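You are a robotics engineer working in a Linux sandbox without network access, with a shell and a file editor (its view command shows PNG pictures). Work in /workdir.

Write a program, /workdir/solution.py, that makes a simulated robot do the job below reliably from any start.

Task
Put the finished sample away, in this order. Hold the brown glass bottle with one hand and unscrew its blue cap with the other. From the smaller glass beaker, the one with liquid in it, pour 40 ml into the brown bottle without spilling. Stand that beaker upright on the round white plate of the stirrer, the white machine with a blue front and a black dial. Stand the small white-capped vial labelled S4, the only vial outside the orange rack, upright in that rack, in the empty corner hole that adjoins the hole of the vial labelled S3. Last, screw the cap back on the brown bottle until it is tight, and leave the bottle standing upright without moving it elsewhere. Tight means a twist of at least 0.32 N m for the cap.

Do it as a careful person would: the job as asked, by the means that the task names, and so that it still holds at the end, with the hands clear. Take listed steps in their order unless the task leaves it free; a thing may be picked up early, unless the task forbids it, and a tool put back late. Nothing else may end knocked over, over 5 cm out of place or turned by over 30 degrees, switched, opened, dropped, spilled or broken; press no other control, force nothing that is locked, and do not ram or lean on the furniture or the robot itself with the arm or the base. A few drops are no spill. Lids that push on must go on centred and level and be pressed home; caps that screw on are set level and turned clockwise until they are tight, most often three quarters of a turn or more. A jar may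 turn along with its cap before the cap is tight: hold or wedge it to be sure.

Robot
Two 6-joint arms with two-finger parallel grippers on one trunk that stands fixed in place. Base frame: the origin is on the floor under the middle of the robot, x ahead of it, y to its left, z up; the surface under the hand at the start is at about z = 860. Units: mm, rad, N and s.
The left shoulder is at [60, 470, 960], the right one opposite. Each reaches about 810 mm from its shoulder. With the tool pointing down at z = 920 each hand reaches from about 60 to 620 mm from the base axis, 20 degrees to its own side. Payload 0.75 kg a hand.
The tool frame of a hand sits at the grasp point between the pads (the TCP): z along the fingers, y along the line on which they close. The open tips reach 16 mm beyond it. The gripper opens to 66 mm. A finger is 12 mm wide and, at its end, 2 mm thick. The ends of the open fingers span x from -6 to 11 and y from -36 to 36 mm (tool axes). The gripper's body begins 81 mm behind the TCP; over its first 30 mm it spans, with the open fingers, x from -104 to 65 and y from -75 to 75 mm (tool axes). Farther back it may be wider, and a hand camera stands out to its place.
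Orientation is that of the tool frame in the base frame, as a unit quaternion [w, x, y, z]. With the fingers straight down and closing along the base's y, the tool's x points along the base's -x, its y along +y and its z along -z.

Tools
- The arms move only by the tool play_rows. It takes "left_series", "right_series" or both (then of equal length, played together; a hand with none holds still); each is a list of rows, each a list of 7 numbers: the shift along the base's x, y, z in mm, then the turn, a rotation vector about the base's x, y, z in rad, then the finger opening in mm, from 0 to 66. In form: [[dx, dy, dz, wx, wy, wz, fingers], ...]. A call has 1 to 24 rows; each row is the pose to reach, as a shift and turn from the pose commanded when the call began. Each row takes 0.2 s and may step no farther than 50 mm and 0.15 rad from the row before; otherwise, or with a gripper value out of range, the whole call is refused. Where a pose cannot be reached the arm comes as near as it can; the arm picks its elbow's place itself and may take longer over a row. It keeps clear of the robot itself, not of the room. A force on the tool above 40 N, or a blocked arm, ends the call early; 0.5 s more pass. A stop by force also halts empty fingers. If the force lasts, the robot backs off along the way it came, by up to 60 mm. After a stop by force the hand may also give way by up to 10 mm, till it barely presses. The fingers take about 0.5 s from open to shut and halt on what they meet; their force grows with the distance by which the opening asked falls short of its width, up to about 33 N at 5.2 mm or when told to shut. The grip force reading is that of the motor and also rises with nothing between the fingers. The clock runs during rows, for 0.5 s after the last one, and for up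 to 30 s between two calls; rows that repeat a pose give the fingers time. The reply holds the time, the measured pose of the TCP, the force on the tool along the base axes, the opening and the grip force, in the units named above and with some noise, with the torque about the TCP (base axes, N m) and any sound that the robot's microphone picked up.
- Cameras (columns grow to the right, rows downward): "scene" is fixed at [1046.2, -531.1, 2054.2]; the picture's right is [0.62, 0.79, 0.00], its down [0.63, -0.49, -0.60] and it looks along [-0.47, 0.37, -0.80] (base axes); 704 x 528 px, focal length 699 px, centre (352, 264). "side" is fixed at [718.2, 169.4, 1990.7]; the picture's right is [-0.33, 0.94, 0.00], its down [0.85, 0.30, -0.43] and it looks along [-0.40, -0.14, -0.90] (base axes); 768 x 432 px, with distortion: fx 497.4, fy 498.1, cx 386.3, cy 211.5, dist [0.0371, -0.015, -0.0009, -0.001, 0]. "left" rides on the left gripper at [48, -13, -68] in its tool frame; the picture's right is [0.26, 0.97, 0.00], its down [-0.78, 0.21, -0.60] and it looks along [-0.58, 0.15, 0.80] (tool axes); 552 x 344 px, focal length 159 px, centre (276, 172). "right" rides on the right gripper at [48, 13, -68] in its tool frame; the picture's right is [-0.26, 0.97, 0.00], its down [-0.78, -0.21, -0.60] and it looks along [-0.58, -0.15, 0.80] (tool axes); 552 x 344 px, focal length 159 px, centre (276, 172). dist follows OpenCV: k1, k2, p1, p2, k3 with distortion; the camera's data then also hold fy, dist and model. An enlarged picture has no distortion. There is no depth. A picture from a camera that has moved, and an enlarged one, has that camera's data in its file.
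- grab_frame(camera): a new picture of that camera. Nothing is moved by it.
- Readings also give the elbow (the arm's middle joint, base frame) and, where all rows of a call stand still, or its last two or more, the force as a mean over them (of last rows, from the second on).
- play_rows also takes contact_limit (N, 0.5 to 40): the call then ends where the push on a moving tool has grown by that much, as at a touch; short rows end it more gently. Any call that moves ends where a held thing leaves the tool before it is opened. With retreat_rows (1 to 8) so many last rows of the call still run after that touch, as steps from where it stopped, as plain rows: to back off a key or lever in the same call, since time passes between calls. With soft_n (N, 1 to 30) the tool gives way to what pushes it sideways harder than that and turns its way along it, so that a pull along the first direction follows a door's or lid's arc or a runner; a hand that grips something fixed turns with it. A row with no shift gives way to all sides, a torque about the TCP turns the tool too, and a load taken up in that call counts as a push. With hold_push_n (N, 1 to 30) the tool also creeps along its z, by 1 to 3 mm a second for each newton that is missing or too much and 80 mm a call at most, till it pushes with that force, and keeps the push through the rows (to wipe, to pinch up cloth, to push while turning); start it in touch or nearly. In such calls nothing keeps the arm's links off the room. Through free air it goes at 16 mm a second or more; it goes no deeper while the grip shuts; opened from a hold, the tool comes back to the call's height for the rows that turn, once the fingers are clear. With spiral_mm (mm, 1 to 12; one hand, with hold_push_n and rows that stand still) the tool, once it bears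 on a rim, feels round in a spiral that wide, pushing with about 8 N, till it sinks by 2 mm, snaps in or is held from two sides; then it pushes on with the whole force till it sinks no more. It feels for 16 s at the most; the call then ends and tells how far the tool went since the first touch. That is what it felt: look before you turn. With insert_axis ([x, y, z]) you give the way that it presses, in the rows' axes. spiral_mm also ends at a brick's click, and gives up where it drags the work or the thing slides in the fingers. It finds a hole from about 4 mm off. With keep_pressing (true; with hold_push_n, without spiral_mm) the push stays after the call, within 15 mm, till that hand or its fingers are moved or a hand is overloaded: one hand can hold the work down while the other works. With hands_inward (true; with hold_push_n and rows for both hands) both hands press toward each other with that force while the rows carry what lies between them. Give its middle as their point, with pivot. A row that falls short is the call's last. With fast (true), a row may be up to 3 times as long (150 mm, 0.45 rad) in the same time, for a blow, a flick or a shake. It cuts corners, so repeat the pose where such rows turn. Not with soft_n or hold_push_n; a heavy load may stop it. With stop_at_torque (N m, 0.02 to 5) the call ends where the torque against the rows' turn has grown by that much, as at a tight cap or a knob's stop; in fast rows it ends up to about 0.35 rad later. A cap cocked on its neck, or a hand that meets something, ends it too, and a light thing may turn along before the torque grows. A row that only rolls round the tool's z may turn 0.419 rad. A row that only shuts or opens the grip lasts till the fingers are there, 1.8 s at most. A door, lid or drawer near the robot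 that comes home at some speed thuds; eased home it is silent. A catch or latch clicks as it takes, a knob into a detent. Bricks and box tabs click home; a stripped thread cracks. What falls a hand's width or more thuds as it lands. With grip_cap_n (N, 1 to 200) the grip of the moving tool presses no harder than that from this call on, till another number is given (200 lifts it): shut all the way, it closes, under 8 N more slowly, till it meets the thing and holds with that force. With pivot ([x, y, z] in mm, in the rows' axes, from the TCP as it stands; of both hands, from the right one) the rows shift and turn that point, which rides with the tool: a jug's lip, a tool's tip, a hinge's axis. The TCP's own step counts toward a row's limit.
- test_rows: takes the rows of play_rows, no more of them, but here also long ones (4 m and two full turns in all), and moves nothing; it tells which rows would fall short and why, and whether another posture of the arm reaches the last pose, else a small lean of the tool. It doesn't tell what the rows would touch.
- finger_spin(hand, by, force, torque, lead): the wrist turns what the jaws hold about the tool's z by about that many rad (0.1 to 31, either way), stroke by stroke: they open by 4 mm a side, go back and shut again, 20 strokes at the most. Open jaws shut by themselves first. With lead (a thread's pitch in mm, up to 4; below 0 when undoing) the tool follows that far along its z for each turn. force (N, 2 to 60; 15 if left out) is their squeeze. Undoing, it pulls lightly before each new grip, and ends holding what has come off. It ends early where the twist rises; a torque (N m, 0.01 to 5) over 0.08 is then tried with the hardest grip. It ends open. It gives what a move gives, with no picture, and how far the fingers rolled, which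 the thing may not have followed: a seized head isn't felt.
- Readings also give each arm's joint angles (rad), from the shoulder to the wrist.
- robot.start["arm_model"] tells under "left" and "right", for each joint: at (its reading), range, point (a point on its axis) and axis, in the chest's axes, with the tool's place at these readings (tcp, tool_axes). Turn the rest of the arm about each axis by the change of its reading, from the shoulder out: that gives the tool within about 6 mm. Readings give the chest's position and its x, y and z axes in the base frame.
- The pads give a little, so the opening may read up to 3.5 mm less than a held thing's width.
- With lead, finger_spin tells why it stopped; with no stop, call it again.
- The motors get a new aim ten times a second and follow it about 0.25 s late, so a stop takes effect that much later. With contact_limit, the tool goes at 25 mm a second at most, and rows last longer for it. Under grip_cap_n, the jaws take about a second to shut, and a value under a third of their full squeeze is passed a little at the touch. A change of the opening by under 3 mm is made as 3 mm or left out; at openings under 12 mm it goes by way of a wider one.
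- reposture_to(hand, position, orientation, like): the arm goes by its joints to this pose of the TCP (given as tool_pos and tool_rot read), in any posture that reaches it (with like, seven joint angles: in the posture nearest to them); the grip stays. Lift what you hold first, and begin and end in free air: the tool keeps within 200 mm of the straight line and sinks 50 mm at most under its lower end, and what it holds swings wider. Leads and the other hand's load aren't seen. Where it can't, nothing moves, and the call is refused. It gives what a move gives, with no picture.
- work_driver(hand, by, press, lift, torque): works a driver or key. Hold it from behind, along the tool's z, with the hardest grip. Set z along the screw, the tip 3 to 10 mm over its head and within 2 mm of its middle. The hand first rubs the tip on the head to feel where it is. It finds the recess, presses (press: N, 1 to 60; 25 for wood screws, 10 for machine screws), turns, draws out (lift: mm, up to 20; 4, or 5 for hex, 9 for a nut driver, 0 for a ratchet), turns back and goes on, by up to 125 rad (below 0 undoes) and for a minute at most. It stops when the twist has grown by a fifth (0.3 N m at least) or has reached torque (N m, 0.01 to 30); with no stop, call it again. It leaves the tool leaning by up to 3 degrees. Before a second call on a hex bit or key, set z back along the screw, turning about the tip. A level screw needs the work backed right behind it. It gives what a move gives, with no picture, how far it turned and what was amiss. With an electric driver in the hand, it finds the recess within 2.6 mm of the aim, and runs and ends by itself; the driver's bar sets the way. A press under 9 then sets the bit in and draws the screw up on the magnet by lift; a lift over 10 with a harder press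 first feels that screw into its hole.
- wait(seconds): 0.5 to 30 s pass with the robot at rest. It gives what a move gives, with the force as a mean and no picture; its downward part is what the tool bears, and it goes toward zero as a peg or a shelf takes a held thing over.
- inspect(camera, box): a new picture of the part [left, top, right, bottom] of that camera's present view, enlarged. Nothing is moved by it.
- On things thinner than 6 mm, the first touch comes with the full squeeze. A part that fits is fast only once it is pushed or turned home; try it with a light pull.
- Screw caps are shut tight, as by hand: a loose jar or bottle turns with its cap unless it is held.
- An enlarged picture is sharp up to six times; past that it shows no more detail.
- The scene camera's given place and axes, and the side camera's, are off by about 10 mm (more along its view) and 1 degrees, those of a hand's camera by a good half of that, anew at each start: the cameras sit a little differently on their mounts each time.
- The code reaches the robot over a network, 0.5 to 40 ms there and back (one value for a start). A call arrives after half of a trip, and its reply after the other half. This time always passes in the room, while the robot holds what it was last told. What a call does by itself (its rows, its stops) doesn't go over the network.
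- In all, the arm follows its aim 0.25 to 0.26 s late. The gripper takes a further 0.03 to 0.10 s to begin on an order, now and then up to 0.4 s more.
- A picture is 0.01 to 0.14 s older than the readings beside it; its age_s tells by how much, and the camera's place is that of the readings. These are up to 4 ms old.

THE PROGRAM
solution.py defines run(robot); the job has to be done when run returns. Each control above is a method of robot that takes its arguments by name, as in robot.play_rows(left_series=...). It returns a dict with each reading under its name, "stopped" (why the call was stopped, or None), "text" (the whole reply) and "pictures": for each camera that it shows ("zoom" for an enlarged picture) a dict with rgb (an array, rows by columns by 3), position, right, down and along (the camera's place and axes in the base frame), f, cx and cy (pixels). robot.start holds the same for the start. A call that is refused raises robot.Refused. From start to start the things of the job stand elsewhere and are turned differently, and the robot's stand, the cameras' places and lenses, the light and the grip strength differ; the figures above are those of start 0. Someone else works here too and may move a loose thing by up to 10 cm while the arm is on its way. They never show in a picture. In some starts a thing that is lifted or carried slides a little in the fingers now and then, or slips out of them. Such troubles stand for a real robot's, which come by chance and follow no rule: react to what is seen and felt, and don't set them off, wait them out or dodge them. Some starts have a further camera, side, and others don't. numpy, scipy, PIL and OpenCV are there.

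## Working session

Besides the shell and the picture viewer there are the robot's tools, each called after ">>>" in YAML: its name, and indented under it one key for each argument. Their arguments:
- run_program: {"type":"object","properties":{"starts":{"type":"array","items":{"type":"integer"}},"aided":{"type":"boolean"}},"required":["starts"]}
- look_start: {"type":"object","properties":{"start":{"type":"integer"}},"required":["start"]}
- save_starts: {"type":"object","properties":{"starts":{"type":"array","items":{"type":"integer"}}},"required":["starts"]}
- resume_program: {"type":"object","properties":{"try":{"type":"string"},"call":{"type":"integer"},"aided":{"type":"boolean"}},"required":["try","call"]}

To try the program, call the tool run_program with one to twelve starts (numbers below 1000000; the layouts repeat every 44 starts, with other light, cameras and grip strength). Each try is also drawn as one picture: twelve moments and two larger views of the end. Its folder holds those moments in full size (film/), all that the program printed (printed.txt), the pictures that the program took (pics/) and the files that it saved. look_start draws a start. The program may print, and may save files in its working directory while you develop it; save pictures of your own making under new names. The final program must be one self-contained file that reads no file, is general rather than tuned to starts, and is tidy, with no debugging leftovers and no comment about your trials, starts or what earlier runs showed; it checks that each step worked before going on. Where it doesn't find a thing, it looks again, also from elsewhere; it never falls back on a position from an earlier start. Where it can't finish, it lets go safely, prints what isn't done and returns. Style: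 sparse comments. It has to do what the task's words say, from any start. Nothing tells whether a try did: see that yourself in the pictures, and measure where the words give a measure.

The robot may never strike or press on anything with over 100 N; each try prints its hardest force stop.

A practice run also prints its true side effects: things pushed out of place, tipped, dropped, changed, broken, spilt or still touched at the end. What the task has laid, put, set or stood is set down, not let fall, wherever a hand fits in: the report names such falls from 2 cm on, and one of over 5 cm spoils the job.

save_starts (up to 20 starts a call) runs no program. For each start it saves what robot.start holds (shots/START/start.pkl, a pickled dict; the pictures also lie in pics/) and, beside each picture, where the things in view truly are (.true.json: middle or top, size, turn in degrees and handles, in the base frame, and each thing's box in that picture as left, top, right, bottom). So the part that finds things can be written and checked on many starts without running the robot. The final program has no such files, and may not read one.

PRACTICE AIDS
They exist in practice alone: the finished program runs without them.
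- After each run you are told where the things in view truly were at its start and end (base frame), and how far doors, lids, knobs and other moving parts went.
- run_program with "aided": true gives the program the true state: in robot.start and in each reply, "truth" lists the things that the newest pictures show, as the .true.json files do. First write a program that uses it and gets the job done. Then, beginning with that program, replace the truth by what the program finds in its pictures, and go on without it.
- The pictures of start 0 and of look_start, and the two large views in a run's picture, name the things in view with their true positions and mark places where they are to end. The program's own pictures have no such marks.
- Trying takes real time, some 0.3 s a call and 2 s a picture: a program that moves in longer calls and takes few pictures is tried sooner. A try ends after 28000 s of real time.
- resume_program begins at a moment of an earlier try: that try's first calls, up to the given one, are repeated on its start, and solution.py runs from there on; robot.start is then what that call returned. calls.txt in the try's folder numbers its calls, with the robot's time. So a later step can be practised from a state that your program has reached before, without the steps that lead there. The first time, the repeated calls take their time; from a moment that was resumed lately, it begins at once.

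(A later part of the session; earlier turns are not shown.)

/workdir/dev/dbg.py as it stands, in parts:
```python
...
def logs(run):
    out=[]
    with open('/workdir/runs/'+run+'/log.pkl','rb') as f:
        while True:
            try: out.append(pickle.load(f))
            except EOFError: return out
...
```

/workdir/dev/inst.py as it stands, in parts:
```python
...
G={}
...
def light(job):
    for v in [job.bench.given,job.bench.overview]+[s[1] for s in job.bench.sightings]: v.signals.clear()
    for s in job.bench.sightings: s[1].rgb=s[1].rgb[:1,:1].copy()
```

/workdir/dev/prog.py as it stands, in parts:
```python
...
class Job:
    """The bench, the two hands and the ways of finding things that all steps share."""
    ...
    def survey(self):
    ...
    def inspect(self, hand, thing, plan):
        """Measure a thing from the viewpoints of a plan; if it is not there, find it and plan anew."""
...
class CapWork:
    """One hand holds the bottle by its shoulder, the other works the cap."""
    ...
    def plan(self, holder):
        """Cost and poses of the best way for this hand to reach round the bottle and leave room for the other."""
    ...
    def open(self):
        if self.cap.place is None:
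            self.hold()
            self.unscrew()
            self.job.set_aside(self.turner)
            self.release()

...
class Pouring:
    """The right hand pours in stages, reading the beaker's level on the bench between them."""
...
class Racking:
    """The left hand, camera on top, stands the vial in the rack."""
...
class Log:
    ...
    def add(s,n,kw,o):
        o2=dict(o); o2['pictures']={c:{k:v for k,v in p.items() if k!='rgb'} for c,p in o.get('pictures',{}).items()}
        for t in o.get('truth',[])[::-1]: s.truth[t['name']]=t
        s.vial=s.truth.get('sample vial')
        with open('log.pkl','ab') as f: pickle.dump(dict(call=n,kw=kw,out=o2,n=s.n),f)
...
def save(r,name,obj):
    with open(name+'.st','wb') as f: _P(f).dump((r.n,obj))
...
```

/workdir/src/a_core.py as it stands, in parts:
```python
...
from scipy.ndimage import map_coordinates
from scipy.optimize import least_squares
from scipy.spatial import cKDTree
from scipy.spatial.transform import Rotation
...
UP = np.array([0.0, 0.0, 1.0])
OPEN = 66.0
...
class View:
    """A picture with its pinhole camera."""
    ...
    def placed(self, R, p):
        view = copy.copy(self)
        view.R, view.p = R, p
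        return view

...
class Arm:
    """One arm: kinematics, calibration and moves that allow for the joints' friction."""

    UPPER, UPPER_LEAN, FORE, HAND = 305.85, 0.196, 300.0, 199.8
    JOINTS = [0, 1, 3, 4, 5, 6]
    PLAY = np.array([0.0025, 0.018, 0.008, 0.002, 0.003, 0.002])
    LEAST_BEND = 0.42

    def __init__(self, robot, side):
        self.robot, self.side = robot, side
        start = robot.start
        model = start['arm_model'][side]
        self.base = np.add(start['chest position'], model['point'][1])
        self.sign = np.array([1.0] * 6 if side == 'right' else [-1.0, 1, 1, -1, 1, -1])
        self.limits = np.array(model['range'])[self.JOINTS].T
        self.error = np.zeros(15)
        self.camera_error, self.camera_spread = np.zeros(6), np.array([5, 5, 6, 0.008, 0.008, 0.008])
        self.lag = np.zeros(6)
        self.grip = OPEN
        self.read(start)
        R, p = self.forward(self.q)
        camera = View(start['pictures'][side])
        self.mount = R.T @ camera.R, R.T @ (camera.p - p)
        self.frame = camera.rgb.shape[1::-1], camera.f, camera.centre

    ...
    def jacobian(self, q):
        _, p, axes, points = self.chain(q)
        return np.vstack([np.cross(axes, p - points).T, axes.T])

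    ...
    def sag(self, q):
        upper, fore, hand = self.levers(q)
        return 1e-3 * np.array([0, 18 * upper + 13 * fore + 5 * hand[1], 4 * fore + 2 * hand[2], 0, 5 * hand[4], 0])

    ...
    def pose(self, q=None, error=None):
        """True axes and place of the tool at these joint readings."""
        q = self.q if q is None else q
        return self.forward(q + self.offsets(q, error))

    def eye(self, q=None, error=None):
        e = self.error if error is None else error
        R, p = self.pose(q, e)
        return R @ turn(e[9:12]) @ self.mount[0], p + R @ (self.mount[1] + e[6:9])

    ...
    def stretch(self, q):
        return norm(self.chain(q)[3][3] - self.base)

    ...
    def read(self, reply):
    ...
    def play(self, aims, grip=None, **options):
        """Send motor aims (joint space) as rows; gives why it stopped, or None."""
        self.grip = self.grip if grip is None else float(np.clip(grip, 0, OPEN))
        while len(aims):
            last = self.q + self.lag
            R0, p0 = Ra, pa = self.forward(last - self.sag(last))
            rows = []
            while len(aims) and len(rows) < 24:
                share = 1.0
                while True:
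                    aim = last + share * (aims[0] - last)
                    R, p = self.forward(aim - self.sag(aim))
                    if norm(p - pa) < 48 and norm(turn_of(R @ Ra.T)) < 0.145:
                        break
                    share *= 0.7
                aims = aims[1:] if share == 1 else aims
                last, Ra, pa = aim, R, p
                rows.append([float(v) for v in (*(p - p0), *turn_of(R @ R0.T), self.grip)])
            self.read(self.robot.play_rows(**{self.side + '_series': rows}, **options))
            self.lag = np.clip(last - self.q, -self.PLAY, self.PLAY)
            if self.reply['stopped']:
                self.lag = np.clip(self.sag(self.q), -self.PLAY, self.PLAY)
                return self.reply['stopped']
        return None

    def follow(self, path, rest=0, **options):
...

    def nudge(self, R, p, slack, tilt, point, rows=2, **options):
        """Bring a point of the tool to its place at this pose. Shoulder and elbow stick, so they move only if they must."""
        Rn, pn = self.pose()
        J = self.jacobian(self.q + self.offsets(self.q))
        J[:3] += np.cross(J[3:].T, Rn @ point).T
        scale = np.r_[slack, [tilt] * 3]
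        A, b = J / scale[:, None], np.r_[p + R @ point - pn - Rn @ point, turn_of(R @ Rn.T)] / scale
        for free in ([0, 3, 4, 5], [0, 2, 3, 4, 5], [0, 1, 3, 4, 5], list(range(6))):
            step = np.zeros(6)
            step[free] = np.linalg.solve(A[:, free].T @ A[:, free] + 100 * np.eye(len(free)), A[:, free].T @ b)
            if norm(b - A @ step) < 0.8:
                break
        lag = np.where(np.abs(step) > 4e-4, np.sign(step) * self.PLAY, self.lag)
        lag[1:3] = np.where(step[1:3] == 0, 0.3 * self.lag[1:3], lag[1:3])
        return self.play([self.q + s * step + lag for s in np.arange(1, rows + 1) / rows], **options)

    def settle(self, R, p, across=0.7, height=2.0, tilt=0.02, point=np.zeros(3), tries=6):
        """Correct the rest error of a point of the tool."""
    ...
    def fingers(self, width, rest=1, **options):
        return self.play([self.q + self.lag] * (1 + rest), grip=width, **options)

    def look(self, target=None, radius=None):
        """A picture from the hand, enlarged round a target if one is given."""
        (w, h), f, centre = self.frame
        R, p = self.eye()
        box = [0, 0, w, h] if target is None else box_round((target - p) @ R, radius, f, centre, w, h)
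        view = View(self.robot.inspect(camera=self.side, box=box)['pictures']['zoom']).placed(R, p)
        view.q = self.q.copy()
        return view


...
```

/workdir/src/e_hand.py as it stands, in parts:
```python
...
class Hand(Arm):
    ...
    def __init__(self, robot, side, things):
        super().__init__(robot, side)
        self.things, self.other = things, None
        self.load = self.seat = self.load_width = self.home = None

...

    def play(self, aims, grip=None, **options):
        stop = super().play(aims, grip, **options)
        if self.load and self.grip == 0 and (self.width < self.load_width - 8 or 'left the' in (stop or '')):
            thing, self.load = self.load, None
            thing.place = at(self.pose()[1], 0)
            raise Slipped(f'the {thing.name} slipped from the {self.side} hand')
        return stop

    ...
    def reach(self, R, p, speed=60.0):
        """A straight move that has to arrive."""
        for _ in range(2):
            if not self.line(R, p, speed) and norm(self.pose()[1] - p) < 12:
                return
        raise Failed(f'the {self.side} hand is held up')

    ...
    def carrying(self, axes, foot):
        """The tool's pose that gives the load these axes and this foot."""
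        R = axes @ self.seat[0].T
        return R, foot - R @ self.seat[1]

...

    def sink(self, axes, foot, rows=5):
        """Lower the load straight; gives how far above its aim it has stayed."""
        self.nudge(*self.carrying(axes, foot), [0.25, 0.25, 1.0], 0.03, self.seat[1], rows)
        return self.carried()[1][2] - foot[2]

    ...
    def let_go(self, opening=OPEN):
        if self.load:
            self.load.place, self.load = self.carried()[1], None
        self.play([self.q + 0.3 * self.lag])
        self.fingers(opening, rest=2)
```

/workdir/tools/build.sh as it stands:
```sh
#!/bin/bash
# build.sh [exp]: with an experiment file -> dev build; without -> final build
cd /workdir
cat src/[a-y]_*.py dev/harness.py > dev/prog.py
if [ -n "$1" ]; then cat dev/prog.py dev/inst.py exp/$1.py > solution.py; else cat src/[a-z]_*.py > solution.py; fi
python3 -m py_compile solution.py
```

```bash
cd /workdir; cp -r src /workdir/dev/src_v1; python3 - <<'EOF'
import re
def sub(f,a,b):
    s=open(f).read(); assert s.count(a)==1,(f,a,s.count(a)); open(f,'w').write(s.replace(a,b))
f='src/a_core.py'
sub(f,"from scipy.optimize import least_squares\n","from scipy.optimize import least_squares, minimize\n")
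sub(f,"""    LEAST_BEND = 0.42
""","""    STIFFNESS = 1000 * np.array([100.0, 265.0, 227.0, 20.0, 37.0, 12.0])
    LEAST_BEND = 0.42
    other = None
""")
sub(f,"""        self.lag = np.zeros(6)
        self.grip = OPEN
        self.read(start)
""","""        self.grip = OPEN
        self.read(start)
        self.aim, self.push = self.q, np.zeros(6)
""")
sub(f,"""    def play(self, aims, grip=None, **options):
        \"\"\"Send""","""    def call(self, tool, **arguments):
        reply = getattr(self.robot, tool)(**arguments)
        for arm in (self, self.other):
            arm.read(reply)
        return reply

    @property
    def lag(self):
        \"\"\"How far the motors' aim leads the joints: what friction can explain, and any push asked for.\"\"\"
        return self.push + np.clip(self.aim - self.push - self.q, -self.PLAY, self.PLAY)

    def play(self, aims, grip=None, **options):
        \"\"\"Send""")
sub(f,"""            self.read(self.robot.play_rows(**{self.side + '_series': rows}, **options))
            self.lag = np.clip(last - self.q, -self.PLAY, self.PLAY)
            if self.reply['stopped']:
                self.lag = np.clip(self.sag(self.q), -self.PLAY, self.PLAY)
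                return self.reply['stopped']
        return None
""","""            stop = self.call('play_rows', **{self.side + '_series': rows}, **options)['stopped']
            self.aim = last
            if stop:
                self.aim, self.push = self.q + self.sag(self.q), np.zeros(6)
                return stop
        return None

    def give(self):
        \"\"\"How far the tool yields upward, in mm for each newton.\"\"\"
        return float(self.jacobian(self.q)[2] ** 2 @ (1 / self.STIFFNESS))

    def press(self, force):
        \"\"\"Keep bearing down with this force on what the tool rests on.\"\"\"
        push = -force * self.jacobian(self.q)[2] / self.STIFFNESS
        if not self.play([self.q + self.lag + s * (push - self.push) for s in (0.3, 0.6, 0.85, 1)]):
            self.push = push
""")
sub(f,"def nudge(self, R, p, slack, tilt, point, rows=2, **options):","def nudge(self, R, p, slack, tilt, point):")
sub(f,"""        return self.play([self.q + s * step + lag for s in np.arange(1, rows + 1) / rows], **options)
""","""        first, last = self.q + 0.3 * self.lag + 0.7 * lag, self.q + step + lag
        return self.play([first + s * (last - first) for s in (0, 0.3, 0.55, 0.75, 0.9, 1, 1)])
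""")
sub(f,"""        view = View(self.robot.inspect(camera=self.side, box=box)['pictures']['zoom']).placed(R, p)
""","""        view = View(self.call('inspect', camera=self.side, box=box)['pictures']['zoom']).placed(*self.eye())
""")
f='src/e_hand.py'
sub(f,"self.things, self.other = things, None","self.things = things")
sub(f,"""    def sink(self, axes, foot, rows=5):
        \"\"\"Lower the load straight; gives how far above its aim it has stayed.\"\"\"
        self.nudge(*self.carrying(axes, foot), [0.25, 0.25, 1.0], 0.03, self.seat[1], rows)""","""    def sink(self, axes, foot, rows=5):
        \"\"\"Lower the load straight; gives how far above its aim it has stayed.\"\"\"
        self.nudge(*self.carrying(axes, foot), [0.25, 0.25, 1.0], 0.03, self.seat[1])""")
sub(f,"""        self.play([self.q + 0.3 * self.lag])
""","""        if self.push.any():
            self.press(0)
        self.play([self.q + 0.3 * self.lag])
""")
EOF
cat > exp/h1.py <<'EOF'
RESUME=None
def run(robot):
    r=G['r']=Log(robot); G['keep']=True
    job=Job(r); caps,pouring,racking=CapWork(job),Pouring(job),Racking(job)
    job.survey(); light(job); save(r,'s1',(1,(job,caps,pouring,racking))); print('saved',r.n)
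    hand=caps.holder=min(job.hands,key=lambda hand:caps.plan(hand)[0]); caps.turner=hand.other
    _,R=job.inspect(hand,caps.bottle,caps.plan_hold)
    p=caps.bottle.place+104*UP-4*R[:,2]
    hand.settle(R,p-66*R[:,2],across=2.0,tries=3); hand.reach(R,p,speed=45)
    def st(tag):
        r.grab_frame(camera='scene'); t=r.truth['lab bottle']
        print(tag,'w%.1f'%hand.width,hand.pose()[1]-p,np.array(hand.reply[hand.side+'_ft_force']),t['centre'],t['tilt'])
    print(hand.side,'give %.2f'%hand.give(),hand.stretch(hand.q))
    for F in (0,10,20):
        hand.settle(R,p-2*UP,across=1.0,height=1.5); st('open')
        hand.fingers(0,rest=2); st('shut')
        hand.press(F); st('press%d'%F)
        for k in range(3): hand.call('wait',seconds=20)
        st('60s')
        hand.let_go(); st('letgo')
EOF
tools/build.sh h1
```

```text
(no output)
```

>>> run_program:
  starts: [131,99]
  aided: true

```text
start 131: the program crashed; ended at 7 s after 8 calls; force stops 0; side effects: none; picture: runs/028_start131/film.png
truly, at the start (base frame, mm): lab bottle middle [413.0, -87.0, 928.0], turned 138.0 degrees; small beaker middle [429.0, -295.0, 896.0], turned -170.0 degrees; stirrer plate top [750.0, -220.0, 930.0], turned -90.0 degrees; sample vial middle [450.0, 0.0, 888.0], turned -90.0 degrees; vial rack back third hole top [633.0, 34.0, 864.0], turned -87.0 degrees; cap middle [413.0, -87.0, 989.0], turned 138.0 degrees; fluorescence detector zero key middle [651.0, 541.0, 992.0], slid to -0.0 (shut 0.0, open 1.0); vial cap middle [450.0, 0.0, 914.0], turned -90.0 degrees; fluorescence detector read key middle [651.0, 541.0, 961.0], slid to -0.0 (shut 0.0, open 1.0); fluorescence detector ok key middle [650.0, 569.0, 953.0], slid to -0.0 (shut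 0.0, open 1.0); medium beaker middle [585.0, -210.0, 907.0], turned -70.0 degrees
truly, at the end (base frame, mm): lab bottle middle [413.0, -87.0, 928.0], turned 138.0 degrees; small beaker middle [429.0, -295.0, 896.0], turned -170.0 degrees; stirrer plate top [750.0, -220.0, 930.0], turned -90.0 degrees; sample vial middle [450.0, 0.0, 888.0], turned -90.0 degrees; vial rack back third hole top [633.0, 34.0, 864.0], turned -87.0 degrees; cap middle [413.0, -87.0, 989.0], turned 138.0 degrees; sponge middle [575.0, -350.0, 873.0]; medium beaker middle [585.0, -210.0, 907.0], turned -70.0 degrees; measuring cylinder middle [590.0, -540.0, 985.0], turned -90.0 degrees; stirrer dial middle [636.0, -259.0, 894.0], turned to 0.0 degrees (shut 0.0, open 180.0); mixer cup middle [680.0, -430.0, 951.0], slid to -0.0 (shut 0.0, open 4.0); vial cap middle [450.0, 0.0, 914.0], turned -90.0 degrees; fluorescence detector zero key middle [651.0, 541.0, 992.0], slid to -0.0 (shut 0.0, open 1.0); vortex mixer middle [680.0, -430.0, 899.0], turned -95.0 degrees; stir bar middle [588.0, -111.0, 864.0], turned -70.0 degrees; fluorescence detector read key middle [651.0, 541.0, 961.0], slid to -0.0 (shut 0.0, open 1.0)
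truly, parts that move: fluorescence detector zero key slides from 0 (shut) to 1 (open) mm: -0 at the start, -0 to -0 on the way, -0 at the end; fluorescence detector read key slides from 0 (shut) to 1 (open) mm: -0 at the start, -0 to -0 on the way, -0 at the end; fluorescence detector ok key slides from 0 (shut) to 1 (open) mm: -0 at the start, -0 to -0 on the way, -0 at the end; mixer cup slides from 0 (shut) to 4 (open) mm: -0 at the start, -0 to -0 on the way, -0 at the end; stirrer dial turns from 0 (shut) to 180 (open) degrees: 0 at the start, 0 to 0 on the way, 0 at the end
Traceback (most recent call last):
  File "solution.py", line 1817, in run
    job.survey(); light(job); save(r,'s1',(1,(job,caps,pouring,racking))); print('saved',r.n)
    ~~~~~~~~~~^^
  File "solution.py", line 1168, in survey
    views = self.pictures(hand, self.bench.tour(hand))
  File "solution.py", line 1147, in pictures
    views.append(hand.look())
                 ~~~~~~~~~^^
  File "solution.py", line 368, in look
    view = View(self.call('inspect', camera=self.side, box=box)['pictures']['zoom']).placed(*self.eye())
                ~~~~~~~~~^^^^^^^^^^^^^^^^^^^^^^^^^^^^^^^^^^^^^^
  File "solution.py", line 243, in call
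    arm.read(reply)
    ~~~~~~~~^^^^^^^
  File "solution.py", line 231, in read
    self.width = reply[self.side + '_grip_width']
                 ~~~~~^^^^^^^^^^^^^^^^^^^^^^^^^^^
KeyError: 'right_grip_width'

start 99: the program crashed; ended at 9 s after 10 calls; force stops 0; side effects: none; picture: runs/028_start99/film.png
truly, at the start (base frame, mm): lab bottle middle [425.0, -2.0, 928.0], turned -142.0 degrees; small beaker middle [435.0, -213.0, 896.0], turned -28.0 degrees; stirrer plate top [700.0, -120.0, 930.0], turned -90.0 degrees; sample vial middle [400.0, 100.0, 888.0], turned -90.0 degrees; vial rack back third hole top [583.0, 134.0, 864.0], turned -87.0 degrees; measuring cylinder middle [540.0, -440.0, 985.0], turned -90.0 degrees; jar lid middle [535.0, -620.0, 929.0], turned -100.0 degrees; weighing dish middle [538.0, -535.0, 871.0], turned -90.0 degrees; fluorescence detector zero key middle [601.0, 641.0, 992.0], slid to -0.0 (shut 0.0, open 1.0); salt jar middle [535.0, -620.0, 896.0], turned -100.0 degrees; glass syringe middle [537.0, 374.0, 865.0], turned 86.0 degrees; fluorescence detector read key middle [601.0, 641.0, 961.0], slid to -0.0 (shut 0.0, open 1.0); cell lid middle [694.0, 511.0, 1059.0], turned to -0.0 degrees (shut 0.0, open 120.0); bottle cap middle [560.0, -735.0, 983.0], turned -80.0 degrees; mixer cup middle [630.0, -330.0, 951.0], slid to -0.0 (shut 0.0, open 4.0); fluorescence detector ok key middle [600.0, 669.0, 953.0], slid to -0.0 (shut 0.0, open 1.0)
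truly, at the end (base frame, mm): lab bottle middle [425.0, -2.0, 928.0], turned -142.0 degrees; small beaker middle [435.0, -213.0, 896.0], turned -28.0 degrees; stirrer plate top [700.0, -120.0, 930.0], turned -90.0 degrees; sample vial middle [400.0, 100.0, 888.0], turned -90.0 degrees; vial rack back third hole top [583.0, 134.0, 864.0], turned -87.0 degrees; measuring cylinder middle [540.0, -440.0, 985.0], turned -90.0 degrees; sponge middle [525.0, -250.0, 873.0]; mixer cup middle [630.0, -330.0, 951.0], slid to -0.0 (shut 0.0, open 4.0); cap middle [425.0, -2.0, 989.0], turned -142.0 degrees; vortex mixer middle [630.0, -330.0, 899.0], turned -95.0 degrees; medium beaker middle [535.0, -110.0, 907.0], turned -70.0 degrees; stirrer dial middle [586.0, -159.0, 894.0], turned to 0.0 degrees (shut 0.0, open 180.0); weighing dish middle [538.0, -535.0, 871.0], turned -90.0 degrees; fluorescence detector zero key middle [601.0, 641.0, 992.0], slid to -0.0 (shut 0.0, open 1.0); jar lid middle [535.0, -620.0, 929.0], turned -100.0 degrees; fluorescence detector read key middle [601.0, 641.0, 961.0], slid to -0.0 (shut 0.0, open 1.0)
truly, parts that move: fluorescence detector zero key slides from 0 (shut) to 1 (open) mm: -0 at the start, -0 to -0 on the way, -0 at the end; fluorescence detector read key slides from 0 (shut) to 1 (open) mm: -0 at the start, -0 to -0 on the way, -0 at the end; cell lid turns from 0 (shut) to 120 (open) degrees: -0 at the start, -0 to -0 on the way, -0 at the end; mixer cup slides from 0 (shut) to 4 (open) mm: -0 at the start, -0 to -0 on the way, -0 at the end; fluorescence detector ok key slides from 0 (shut) to 1 (open) mm: -0 at the start, -0 to -0 on the way, -0 at the end; syringe plunger slides from 0 (shut) to 60 (open) mm: -0 at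 the start, -0 to -0 on the way, -0 at the end; stirrer dial turns from 0 (shut) to 180 (open) degrees: 0 at the start, 0 to 0 on the way, 0 at the end
Traceback (most recent call last):
  File "solution.py", line 1817, in run
    job.survey(); light(job); save(r,'s1',(1,(job,caps,pouring,racking))); print('saved',r.n)
    ~~~~~~~~~~^^
  File "solution.py", line 1168, in survey
    views = self.pictures(hand, self.bench.tour(hand))
  File "solution.py", line 1147, in pictures
    views.append(hand.look())
                 ~~~~~~~~~^^
  File "solution.py", line 368, in look
    view = View(self.call('inspect', camera=self.side, box=box)['pictures']['zoom']).placed(*self.eye())
                ~~~~~~~~~^^^^^^^^^^^^^^^^^^^^^^^^^^^^^^^^^^^^^^
  File "solution.py", line 243, in call
    arm.read(reply)
    ~~~~~~~~^^^^^^^
  File "solution.py", line 231, in read
    self.width = reply[self.side + '_grip_width']
                 ~~~~~^^^^^^^^^^^^^^^^^^^^^^^^^^^
KeyError: 'right_grip_width'
```

```bash
cd /workdir/dev; python3 - <<'EOF'
from dbg import *
seen=set()
for e in logs('024_start99'):
    k=(e['call'],e['kw'].get('camera'))
    if k not in seen: seen.add(k); print(k,list(e['out'].keys()))
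EOF
```

```text
('start', None) ['stopped', 'text', 't', 'left_tool_pos', 'left_tool_rot', 'left_ft_force', 'left_ft_torque', 'left_grip_width', 'left_gripper_force', 'left_joint angles', 'left_elbow', 'right_tool_pos', 'right_tool_rot', 'right_ft_force', 'right_ft_torque', 'right_grip_width', 'right_gripper_force', 'right_joint angles', 'right_elbow', 'chest position', 'chest axes', 'truth', 'pictures', 'arm_model']
('play_rows', None) ['stopped', 'text', 't', 'left_tool_pos', 'left_tool_rot', 'left_ft_force', 'left_ft_torque', 'left_grip_width', 'left_gripper_force', 'left_joint angles', 'left_elbow', 'right_tool_pos', 'right_tool_rot', 'right_ft_force', 'right_ft_torque', 'right_grip_width', 'right_gripper_force', 'right_joint angles', 'right_elbow', "left joints allow a turn about the tool's z of", 'chest position', 'chest axes', 'truth', 'pictures']
('inspect', 'scene') ['stopped', 'text', '1.00 times; it has an f, cx and cy of its own', 'truth', 'pictures']
('inspect', 'right') ['stopped', 'text', '1.00 times; it has an f, cx and cy of its own', 'truth', 'pictures']
('inspect', 'left') ['stopped', 'text', '1.00 times; it has an f, cx and cy of its own', 'truth', 'pictures']
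('wait', None) ['stopped', 'text', 't', 'left_tool_pos', 'left_tool_rot', 'left_ft_force', 'left_mean force', 'left_ft_torque', 'left_grip_width', 'left_gripper_force', 'left_joint angles', 'left_elbow', 'right_tool_pos', 'right_tool_rot', 'right_ft_force', 'right_mean force', 'right_ft_torque', 'right_grip_width', 'right_gripper_force', 'right_joint angles', 'right_elbow', 'chest position', 'chest axes', 'truth', 'pictures']
```

```bash
cd /workdir; python3 - <<'EOF'
def sub(f,a,b):
    s=open(f).read(); assert s.count(a)==1,(f,a,s.count(a)); open(f,'w').write(s.replace(a,b))
sub('src/a_core.py',"""self.call('inspect', camera=self.side, box=box)['pictures']['zoom']).placed(*self.eye())""","""self.robot.inspect(camera=self.side, box=box)['pictures']['zoom']).placed(R, p)""")
EOF
tools/build.sh h1
```

```text
(no output)
```

>>> run_program:
  starts: [131,99]
  aided: true

```text
start 131: the program ran to its end; ended at 358 s after 103 calls; force stops 0; side effects: none; picture: runs/029_start131/film.png
truly, at the start (base frame, mm): lab bottle middle [413.0, -87.0, 928.0], turned 138.0 degrees; small beaker middle [429.0, -295.0, 896.0], turned -170.0 degrees; stirrer plate top [750.0, -220.0, 930.0], turned -90.0 degrees; sample vial middle [450.0, 0.0, 888.0], turned -90.0 degrees; vial rack back third hole top [633.0, 34.0, 864.0], turned -87.0 degrees; cap middle [413.0, -87.0, 989.0], turned 138.0 degrees; fluorescence detector zero key middle [651.0, 541.0, 992.0], slid to -0.0 (shut 0.0, open 1.0); vial cap middle [450.0, 0.0, 914.0], turned -90.0 degrees; fluorescence detector read key middle [651.0, 541.0, 961.0], slid to -0.0 (shut 0.0, open 1.0); fluorescence detector ok key middle [650.0, 569.0, 953.0], slid to -0.0 (shut 0.0, open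 1.0); medium beaker middle [585.0, -210.0, 907.0], turned -70.0 degrees
truly, at the end (base frame, mm): lab bottle middle [412.0, -85.0, 928.0], turned 138.0 degrees; small beaker middle [429.0, -295.0, 896.0], turned -170.0 degrees; stirrer plate top [750.0, -220.0, 930.0], turned -90.0 degrees; sample vial middle [450.0, 0.0, 888.0], turned -90.0 degrees; vial rack back third hole top [633.0, 34.0, 864.0], turned -87.0 degrees; cap middle [412.0, -85.0, 989.0], turned 138.0 degrees; vial cap middle [450.0, 0.0, 914.0], turned -90.0 degrees; stir bar middle [588.0, -111.0, 864.0], turned -70.0 degrees; vial cap middle [591.0, 32.0, 918.0], turned -84.0 degrees; medium beaker middle [585.0, -210.0, 907.0], turned -70.0 degrees; sample vial middle [591.0, 32.0, 892.0], turned -84.0 degrees; vial cap middle [589.0, 74.0, 918.0], turned -92.0 degrees; sample vial middle [589.0, 74.0, 892.0], turned -92.0 degrees; vial cap middle [587.0, 116.0, 918.0], turned -100.0 degrees; vial rack middle [610.0, 75.0, 873.0], turned -87.0 degrees; vial cap middle [631.0, 76.0, 918.0], turned -76.0 degrees
truly, parts that move: fluorescence detector zero key slides from 0 (shut) to 1 (open) mm: -0 at the start, -0 to -0 on the way, -0 at the end; fluorescence detector read key slides from 0 (shut) to 1 (open) mm: -0 at the start, -0 to -0 on the way, -0 at the end; fluorescence detector ok key slides from 0 (shut) to 1 (open) mm: -0 at the start, -0 to -0 on the way, -0 at the end; mixer cup slides from 0 (shut) to 4 (open) mm: -0 at the start, -0 to -0 on the way, -0 at the end; stirrer dial turns from 0 (shut) to 180 (open) degrees: 0 at the start, 0 to 0 on the way, 0 at the end; syringe plunger slides from 0 (shut) to 60 (open) mm: -0 at the start, -0 to -0 on the way, -0 at the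 end; cell lid turns from 0 (shut) to 120 (open) degrees: -0 at the start, -0 to -0 on the way, -0 at the end
saved 52
left give 3.42 470.3215324599351
open w66.1 [ 0.7 -0.2 -2.4] [ 3.6 -5.8 -1. ] [413.0, -87.0, 928.0] 0
shut w59.4 [ 0.6 -0.3 -1.8] [ 4.2 -6.   0.5] [413.0, -87.0, 928.0] 0
press0 w59.4 [ 0.5 -0.3 -1.7] [ 3.7 -5.1  0.2] [413.0, -87.0, 928.0] 0
60s w58.9 [-0.4  0.3 -1. ] [ 0.6 -0.3  0.3] [412.0, -86.0, 928.0] 0
letgo w66.1 [-0.4  0.4 -0.3] [ 0.6 -3.8 -2.2] [412.0, -86.0, 928.0] 0
open w66.1 [ 0.2  0.3 -2. ] [ 0.   0.5 -3. ] [412.0, -86.0, 928.0] 0
shut w59.2 [ 0.  -0.2 -1.3] [ 0.9 -0.5  0.4] [412.0, -86.0, 928.0] 0
press10 w58.9 [-0.1 -0.5 -1.4] [ 3.  -4.5  9.4] [412.0, -86.0, 928.0] 0
60s w58.9 [-0.5  0.1 -1.2] [ 0.5 -0.3 11.4] [411.0, -86.0, 928.0] 0
letgo w66.1 [-0.7 -0.4  2.9] [-0.7  2.5  0.3] [410.0, -87.0, 928.0] 0
open w66.1 [ 0.2  0.  -2.8] [-4.9  8.   5.3] [410.0, -87.0, 928.0] 0
shut w59.7 [ 0.2 -0.1 -2. ] [-5.6 10.4  5.5] [411.0, -86.0, 928.0] 0
press20 w59.7 [ 0.2 -0.2 -2.3] [ 5.4 -7.6 25. ] [411.0, -85.0, 928.0] 0
60s w59.4 [-0.3  0.9 -2.6] [ 0.4  0.  28. ] [411.0, -84.0, 928.0] 0
letgo w66.1 [ 1.9  0.4 -2.3] [-6.6 11.7  3.8] [412.0, -85.0, 928.0] 0

start 99: the program ran to its end; ended at 362 s after 107 calls; force stops 0; side effects: none; picture: runs/029_start99/film.png
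truly, at the start (base frame, mm): lab bottle middle [425.0, -2.0, 928.0], turned -142.0 degrees; small beaker middle [435.0, -213.0, 896.0], turned -28.0 degrees; stirrer plate top [700.0, -120.0, 930.0], turned -90.0 degrees; sample vial middle [400.0, 100.0, 888.0], turned -90.0 degrees; vial rack back third hole top [583.0, 134.0, 864.0], turned -87.0 degrees; measuring cylinder middle [540.0, -440.0, 985.0], turned -90.0 degrees; jar lid middle [535.0, -620.0, 929.0], turned -100.0 degrees; weighing dish middle [538.0, -535.0, 871.0], turned -90.0 degrees; fluorescence detector zero key middle [601.0, 641.0, 992.0], slid to -0.0 (shut 0.0, open 1.0); salt jar middle [535.0, -620.0, 896.0], turned -100.0 degrees; glass syringe middle [537.0, 374.0, 865.0], turned 86.0 degrees; fluorescence detector read key middle [601.0, 641.0, 961.0], slid to -0.0 (shut 0.0, open 1.0); cell lid middle [694.0, 511.0, 1059.0], turned to -0.0 degrees (shut 0.0, open 120.0); bottle cap middle [560.0, -735.0, 983.0], turned -80.0 degrees; mixer cup middle [630.0, -330.0, 951.0], slid to -0.0 (shut 0.0, open 4.0); fluorescence detector ok key middle [600.0, 669.0, 953.0], slid to -0.0 (shut 0.0, open 1.0)
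truly, at the end (base frame, mm): lab bottle middle [424.0, -3.0, 928.0], turned -142.0 degrees; small beaker middle [435.0, -213.0, 896.0], turned -28.0 degrees; stirrer plate top [700.0, -120.0, 930.0], turned -90.0 degrees; sample vial middle [400.0, 100.0, 888.0], turned -90.0 degrees; vial rack back third hole top [583.0, 134.0, 864.0], turned -87.0 degrees; cap middle [424.0, -3.0, 989.0], turned -142.0 degrees; vial cap middle [400.0, 100.0, 914.0], turned -90.0 degrees; stir bar middle [538.0, -11.0, 864.0], turned -70.0 degrees; medium beaker middle [535.0, -110.0, 907.0], turned -70.0 degrees; vial cap middle [541.0, 132.0, 918.0], turned -84.0 degrees; sample vial middle [541.0, 132.0, 892.0], turned -84.0 degrees; vial cap middle [539.0, 174.0, 918.0], turned -92.0 degrees; sample vial middle [539.0, 174.0, 892.0], turned -92.0 degrees; pure water bottle middle [650.0, 5.0, 946.0], turned -90.0 degrees; bottle cap middle [650.0, 5.0, 1023.0], turned -90.0 degrees; stirrer dial middle [586.0, -159.0, 894.0], turned to 0.0 degrees (shut 0.0, open 180.0)
truly, parts that move: fluorescence detector zero key slides from 0 (shut) to 1 (open) mm: -0 at the start, -0 to -0 on the way, -0 at the end; fluorescence detector read key slides from 0 (shut) to 1 (open) mm: -0 at the start, -0 to -0 on the way, -0 at the end; cell lid turns from 0 (shut) to 120 (open) degrees: -0 at the start, -0 to -0 on the way, -0 at the end; mixer cup slides from 0 (shut) to 4 (open) mm: -0 at the start, -0 to -0 on the way, -0 at the end; fluorescence detector ok key slides from 0 (shut) to 1 (open) mm: -0 at the start, -0 to -0 on the way, -0 at the end; syringe plunger slides from 0 (shut) to 60 (open) mm: -0 at the start, -0 to -0 on the way, -0 at the end; stirrer dial turns from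 0 (shut) to 180 (open) degrees: 0 at the start, 0 to 0 on the way, 0 at the end; spare eject button slides from 0 (shut) to 2 (open) mm: -0 at the start, -0 to -0 on the way, -0 at the end
saved 56
right give 3.10 394.09159130097527
open w65.9 [-0.5  0.8 -3.3] [-3.9 -7.1  5.4] [425.0, -2.0, 928.0] 0
shut w56.9 [ 0.2  0.6 -2.1] [-1.4 -3.6  4.8] [425.0, -2.0, 928.0] 0
press0 w56.9 [ 0.1  0.7 -2.1] [-0.9 -3.9  5.4] [425.0, -2.0, 928.0] 0
60s w56.9 [ 0.2  1.6 -1.8] [ 0.4 -1.1  3.4] [425.0, -1.0, 928.0] 0
letgo w65.9 [-0.4  2.3 -1.8] [-1.  -1.8  0.9] [425.0, -1.0, 928.0] 0
open w65.9 [-0.3  0.2 -1.9] [1.6 3.4 2.1] [425.0, -1.0, 928.0] 0
shut w56.5 [-0.7  0.5 -1.5] [0.7 3.6 0. ] [425.0, -1.0, 928.0] 0
press10 w56.2 [-0.5  0.1 -1.4] [ 8.4 12.8  9.7] [425.0, -1.0, 928.0] 0
60s w56.2 [-1.5 -2.1 -1.1] [ 0.   1.8 14.1] [424.0, -3.0, 928.0] 0
letgo w65.9 [-1.4 -1.7  2.6] [-2.3  0.2  3. ] [424.0, -3.0, 928.0] 0
open w65.9 [-0.  -0.2 -0.9] [-6.8 -9.4 -0.5] [424.0, -3.0, 928.0] 0
shut w54.7 [ 0.5  0.9 -0. ] [-4.  -5.9 -0.9] [424.0, -3.0, 928.0] 0
press20 w54.4 [ 0.8  0.5 -0.1] [ 1.2  0.1 21.3] [424.0, -3.0, 928.0] 0
60s w54.4 [ 0.4  0.2 -0. ] [ 0.6  0.8 26.4] [423.0, -3.0, 928.0] 0
letgo w65.5 [1.1 2.8 5.4] [ -7.9 -10.    4.7] [424.0, -3.0, 928.0] 0
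```

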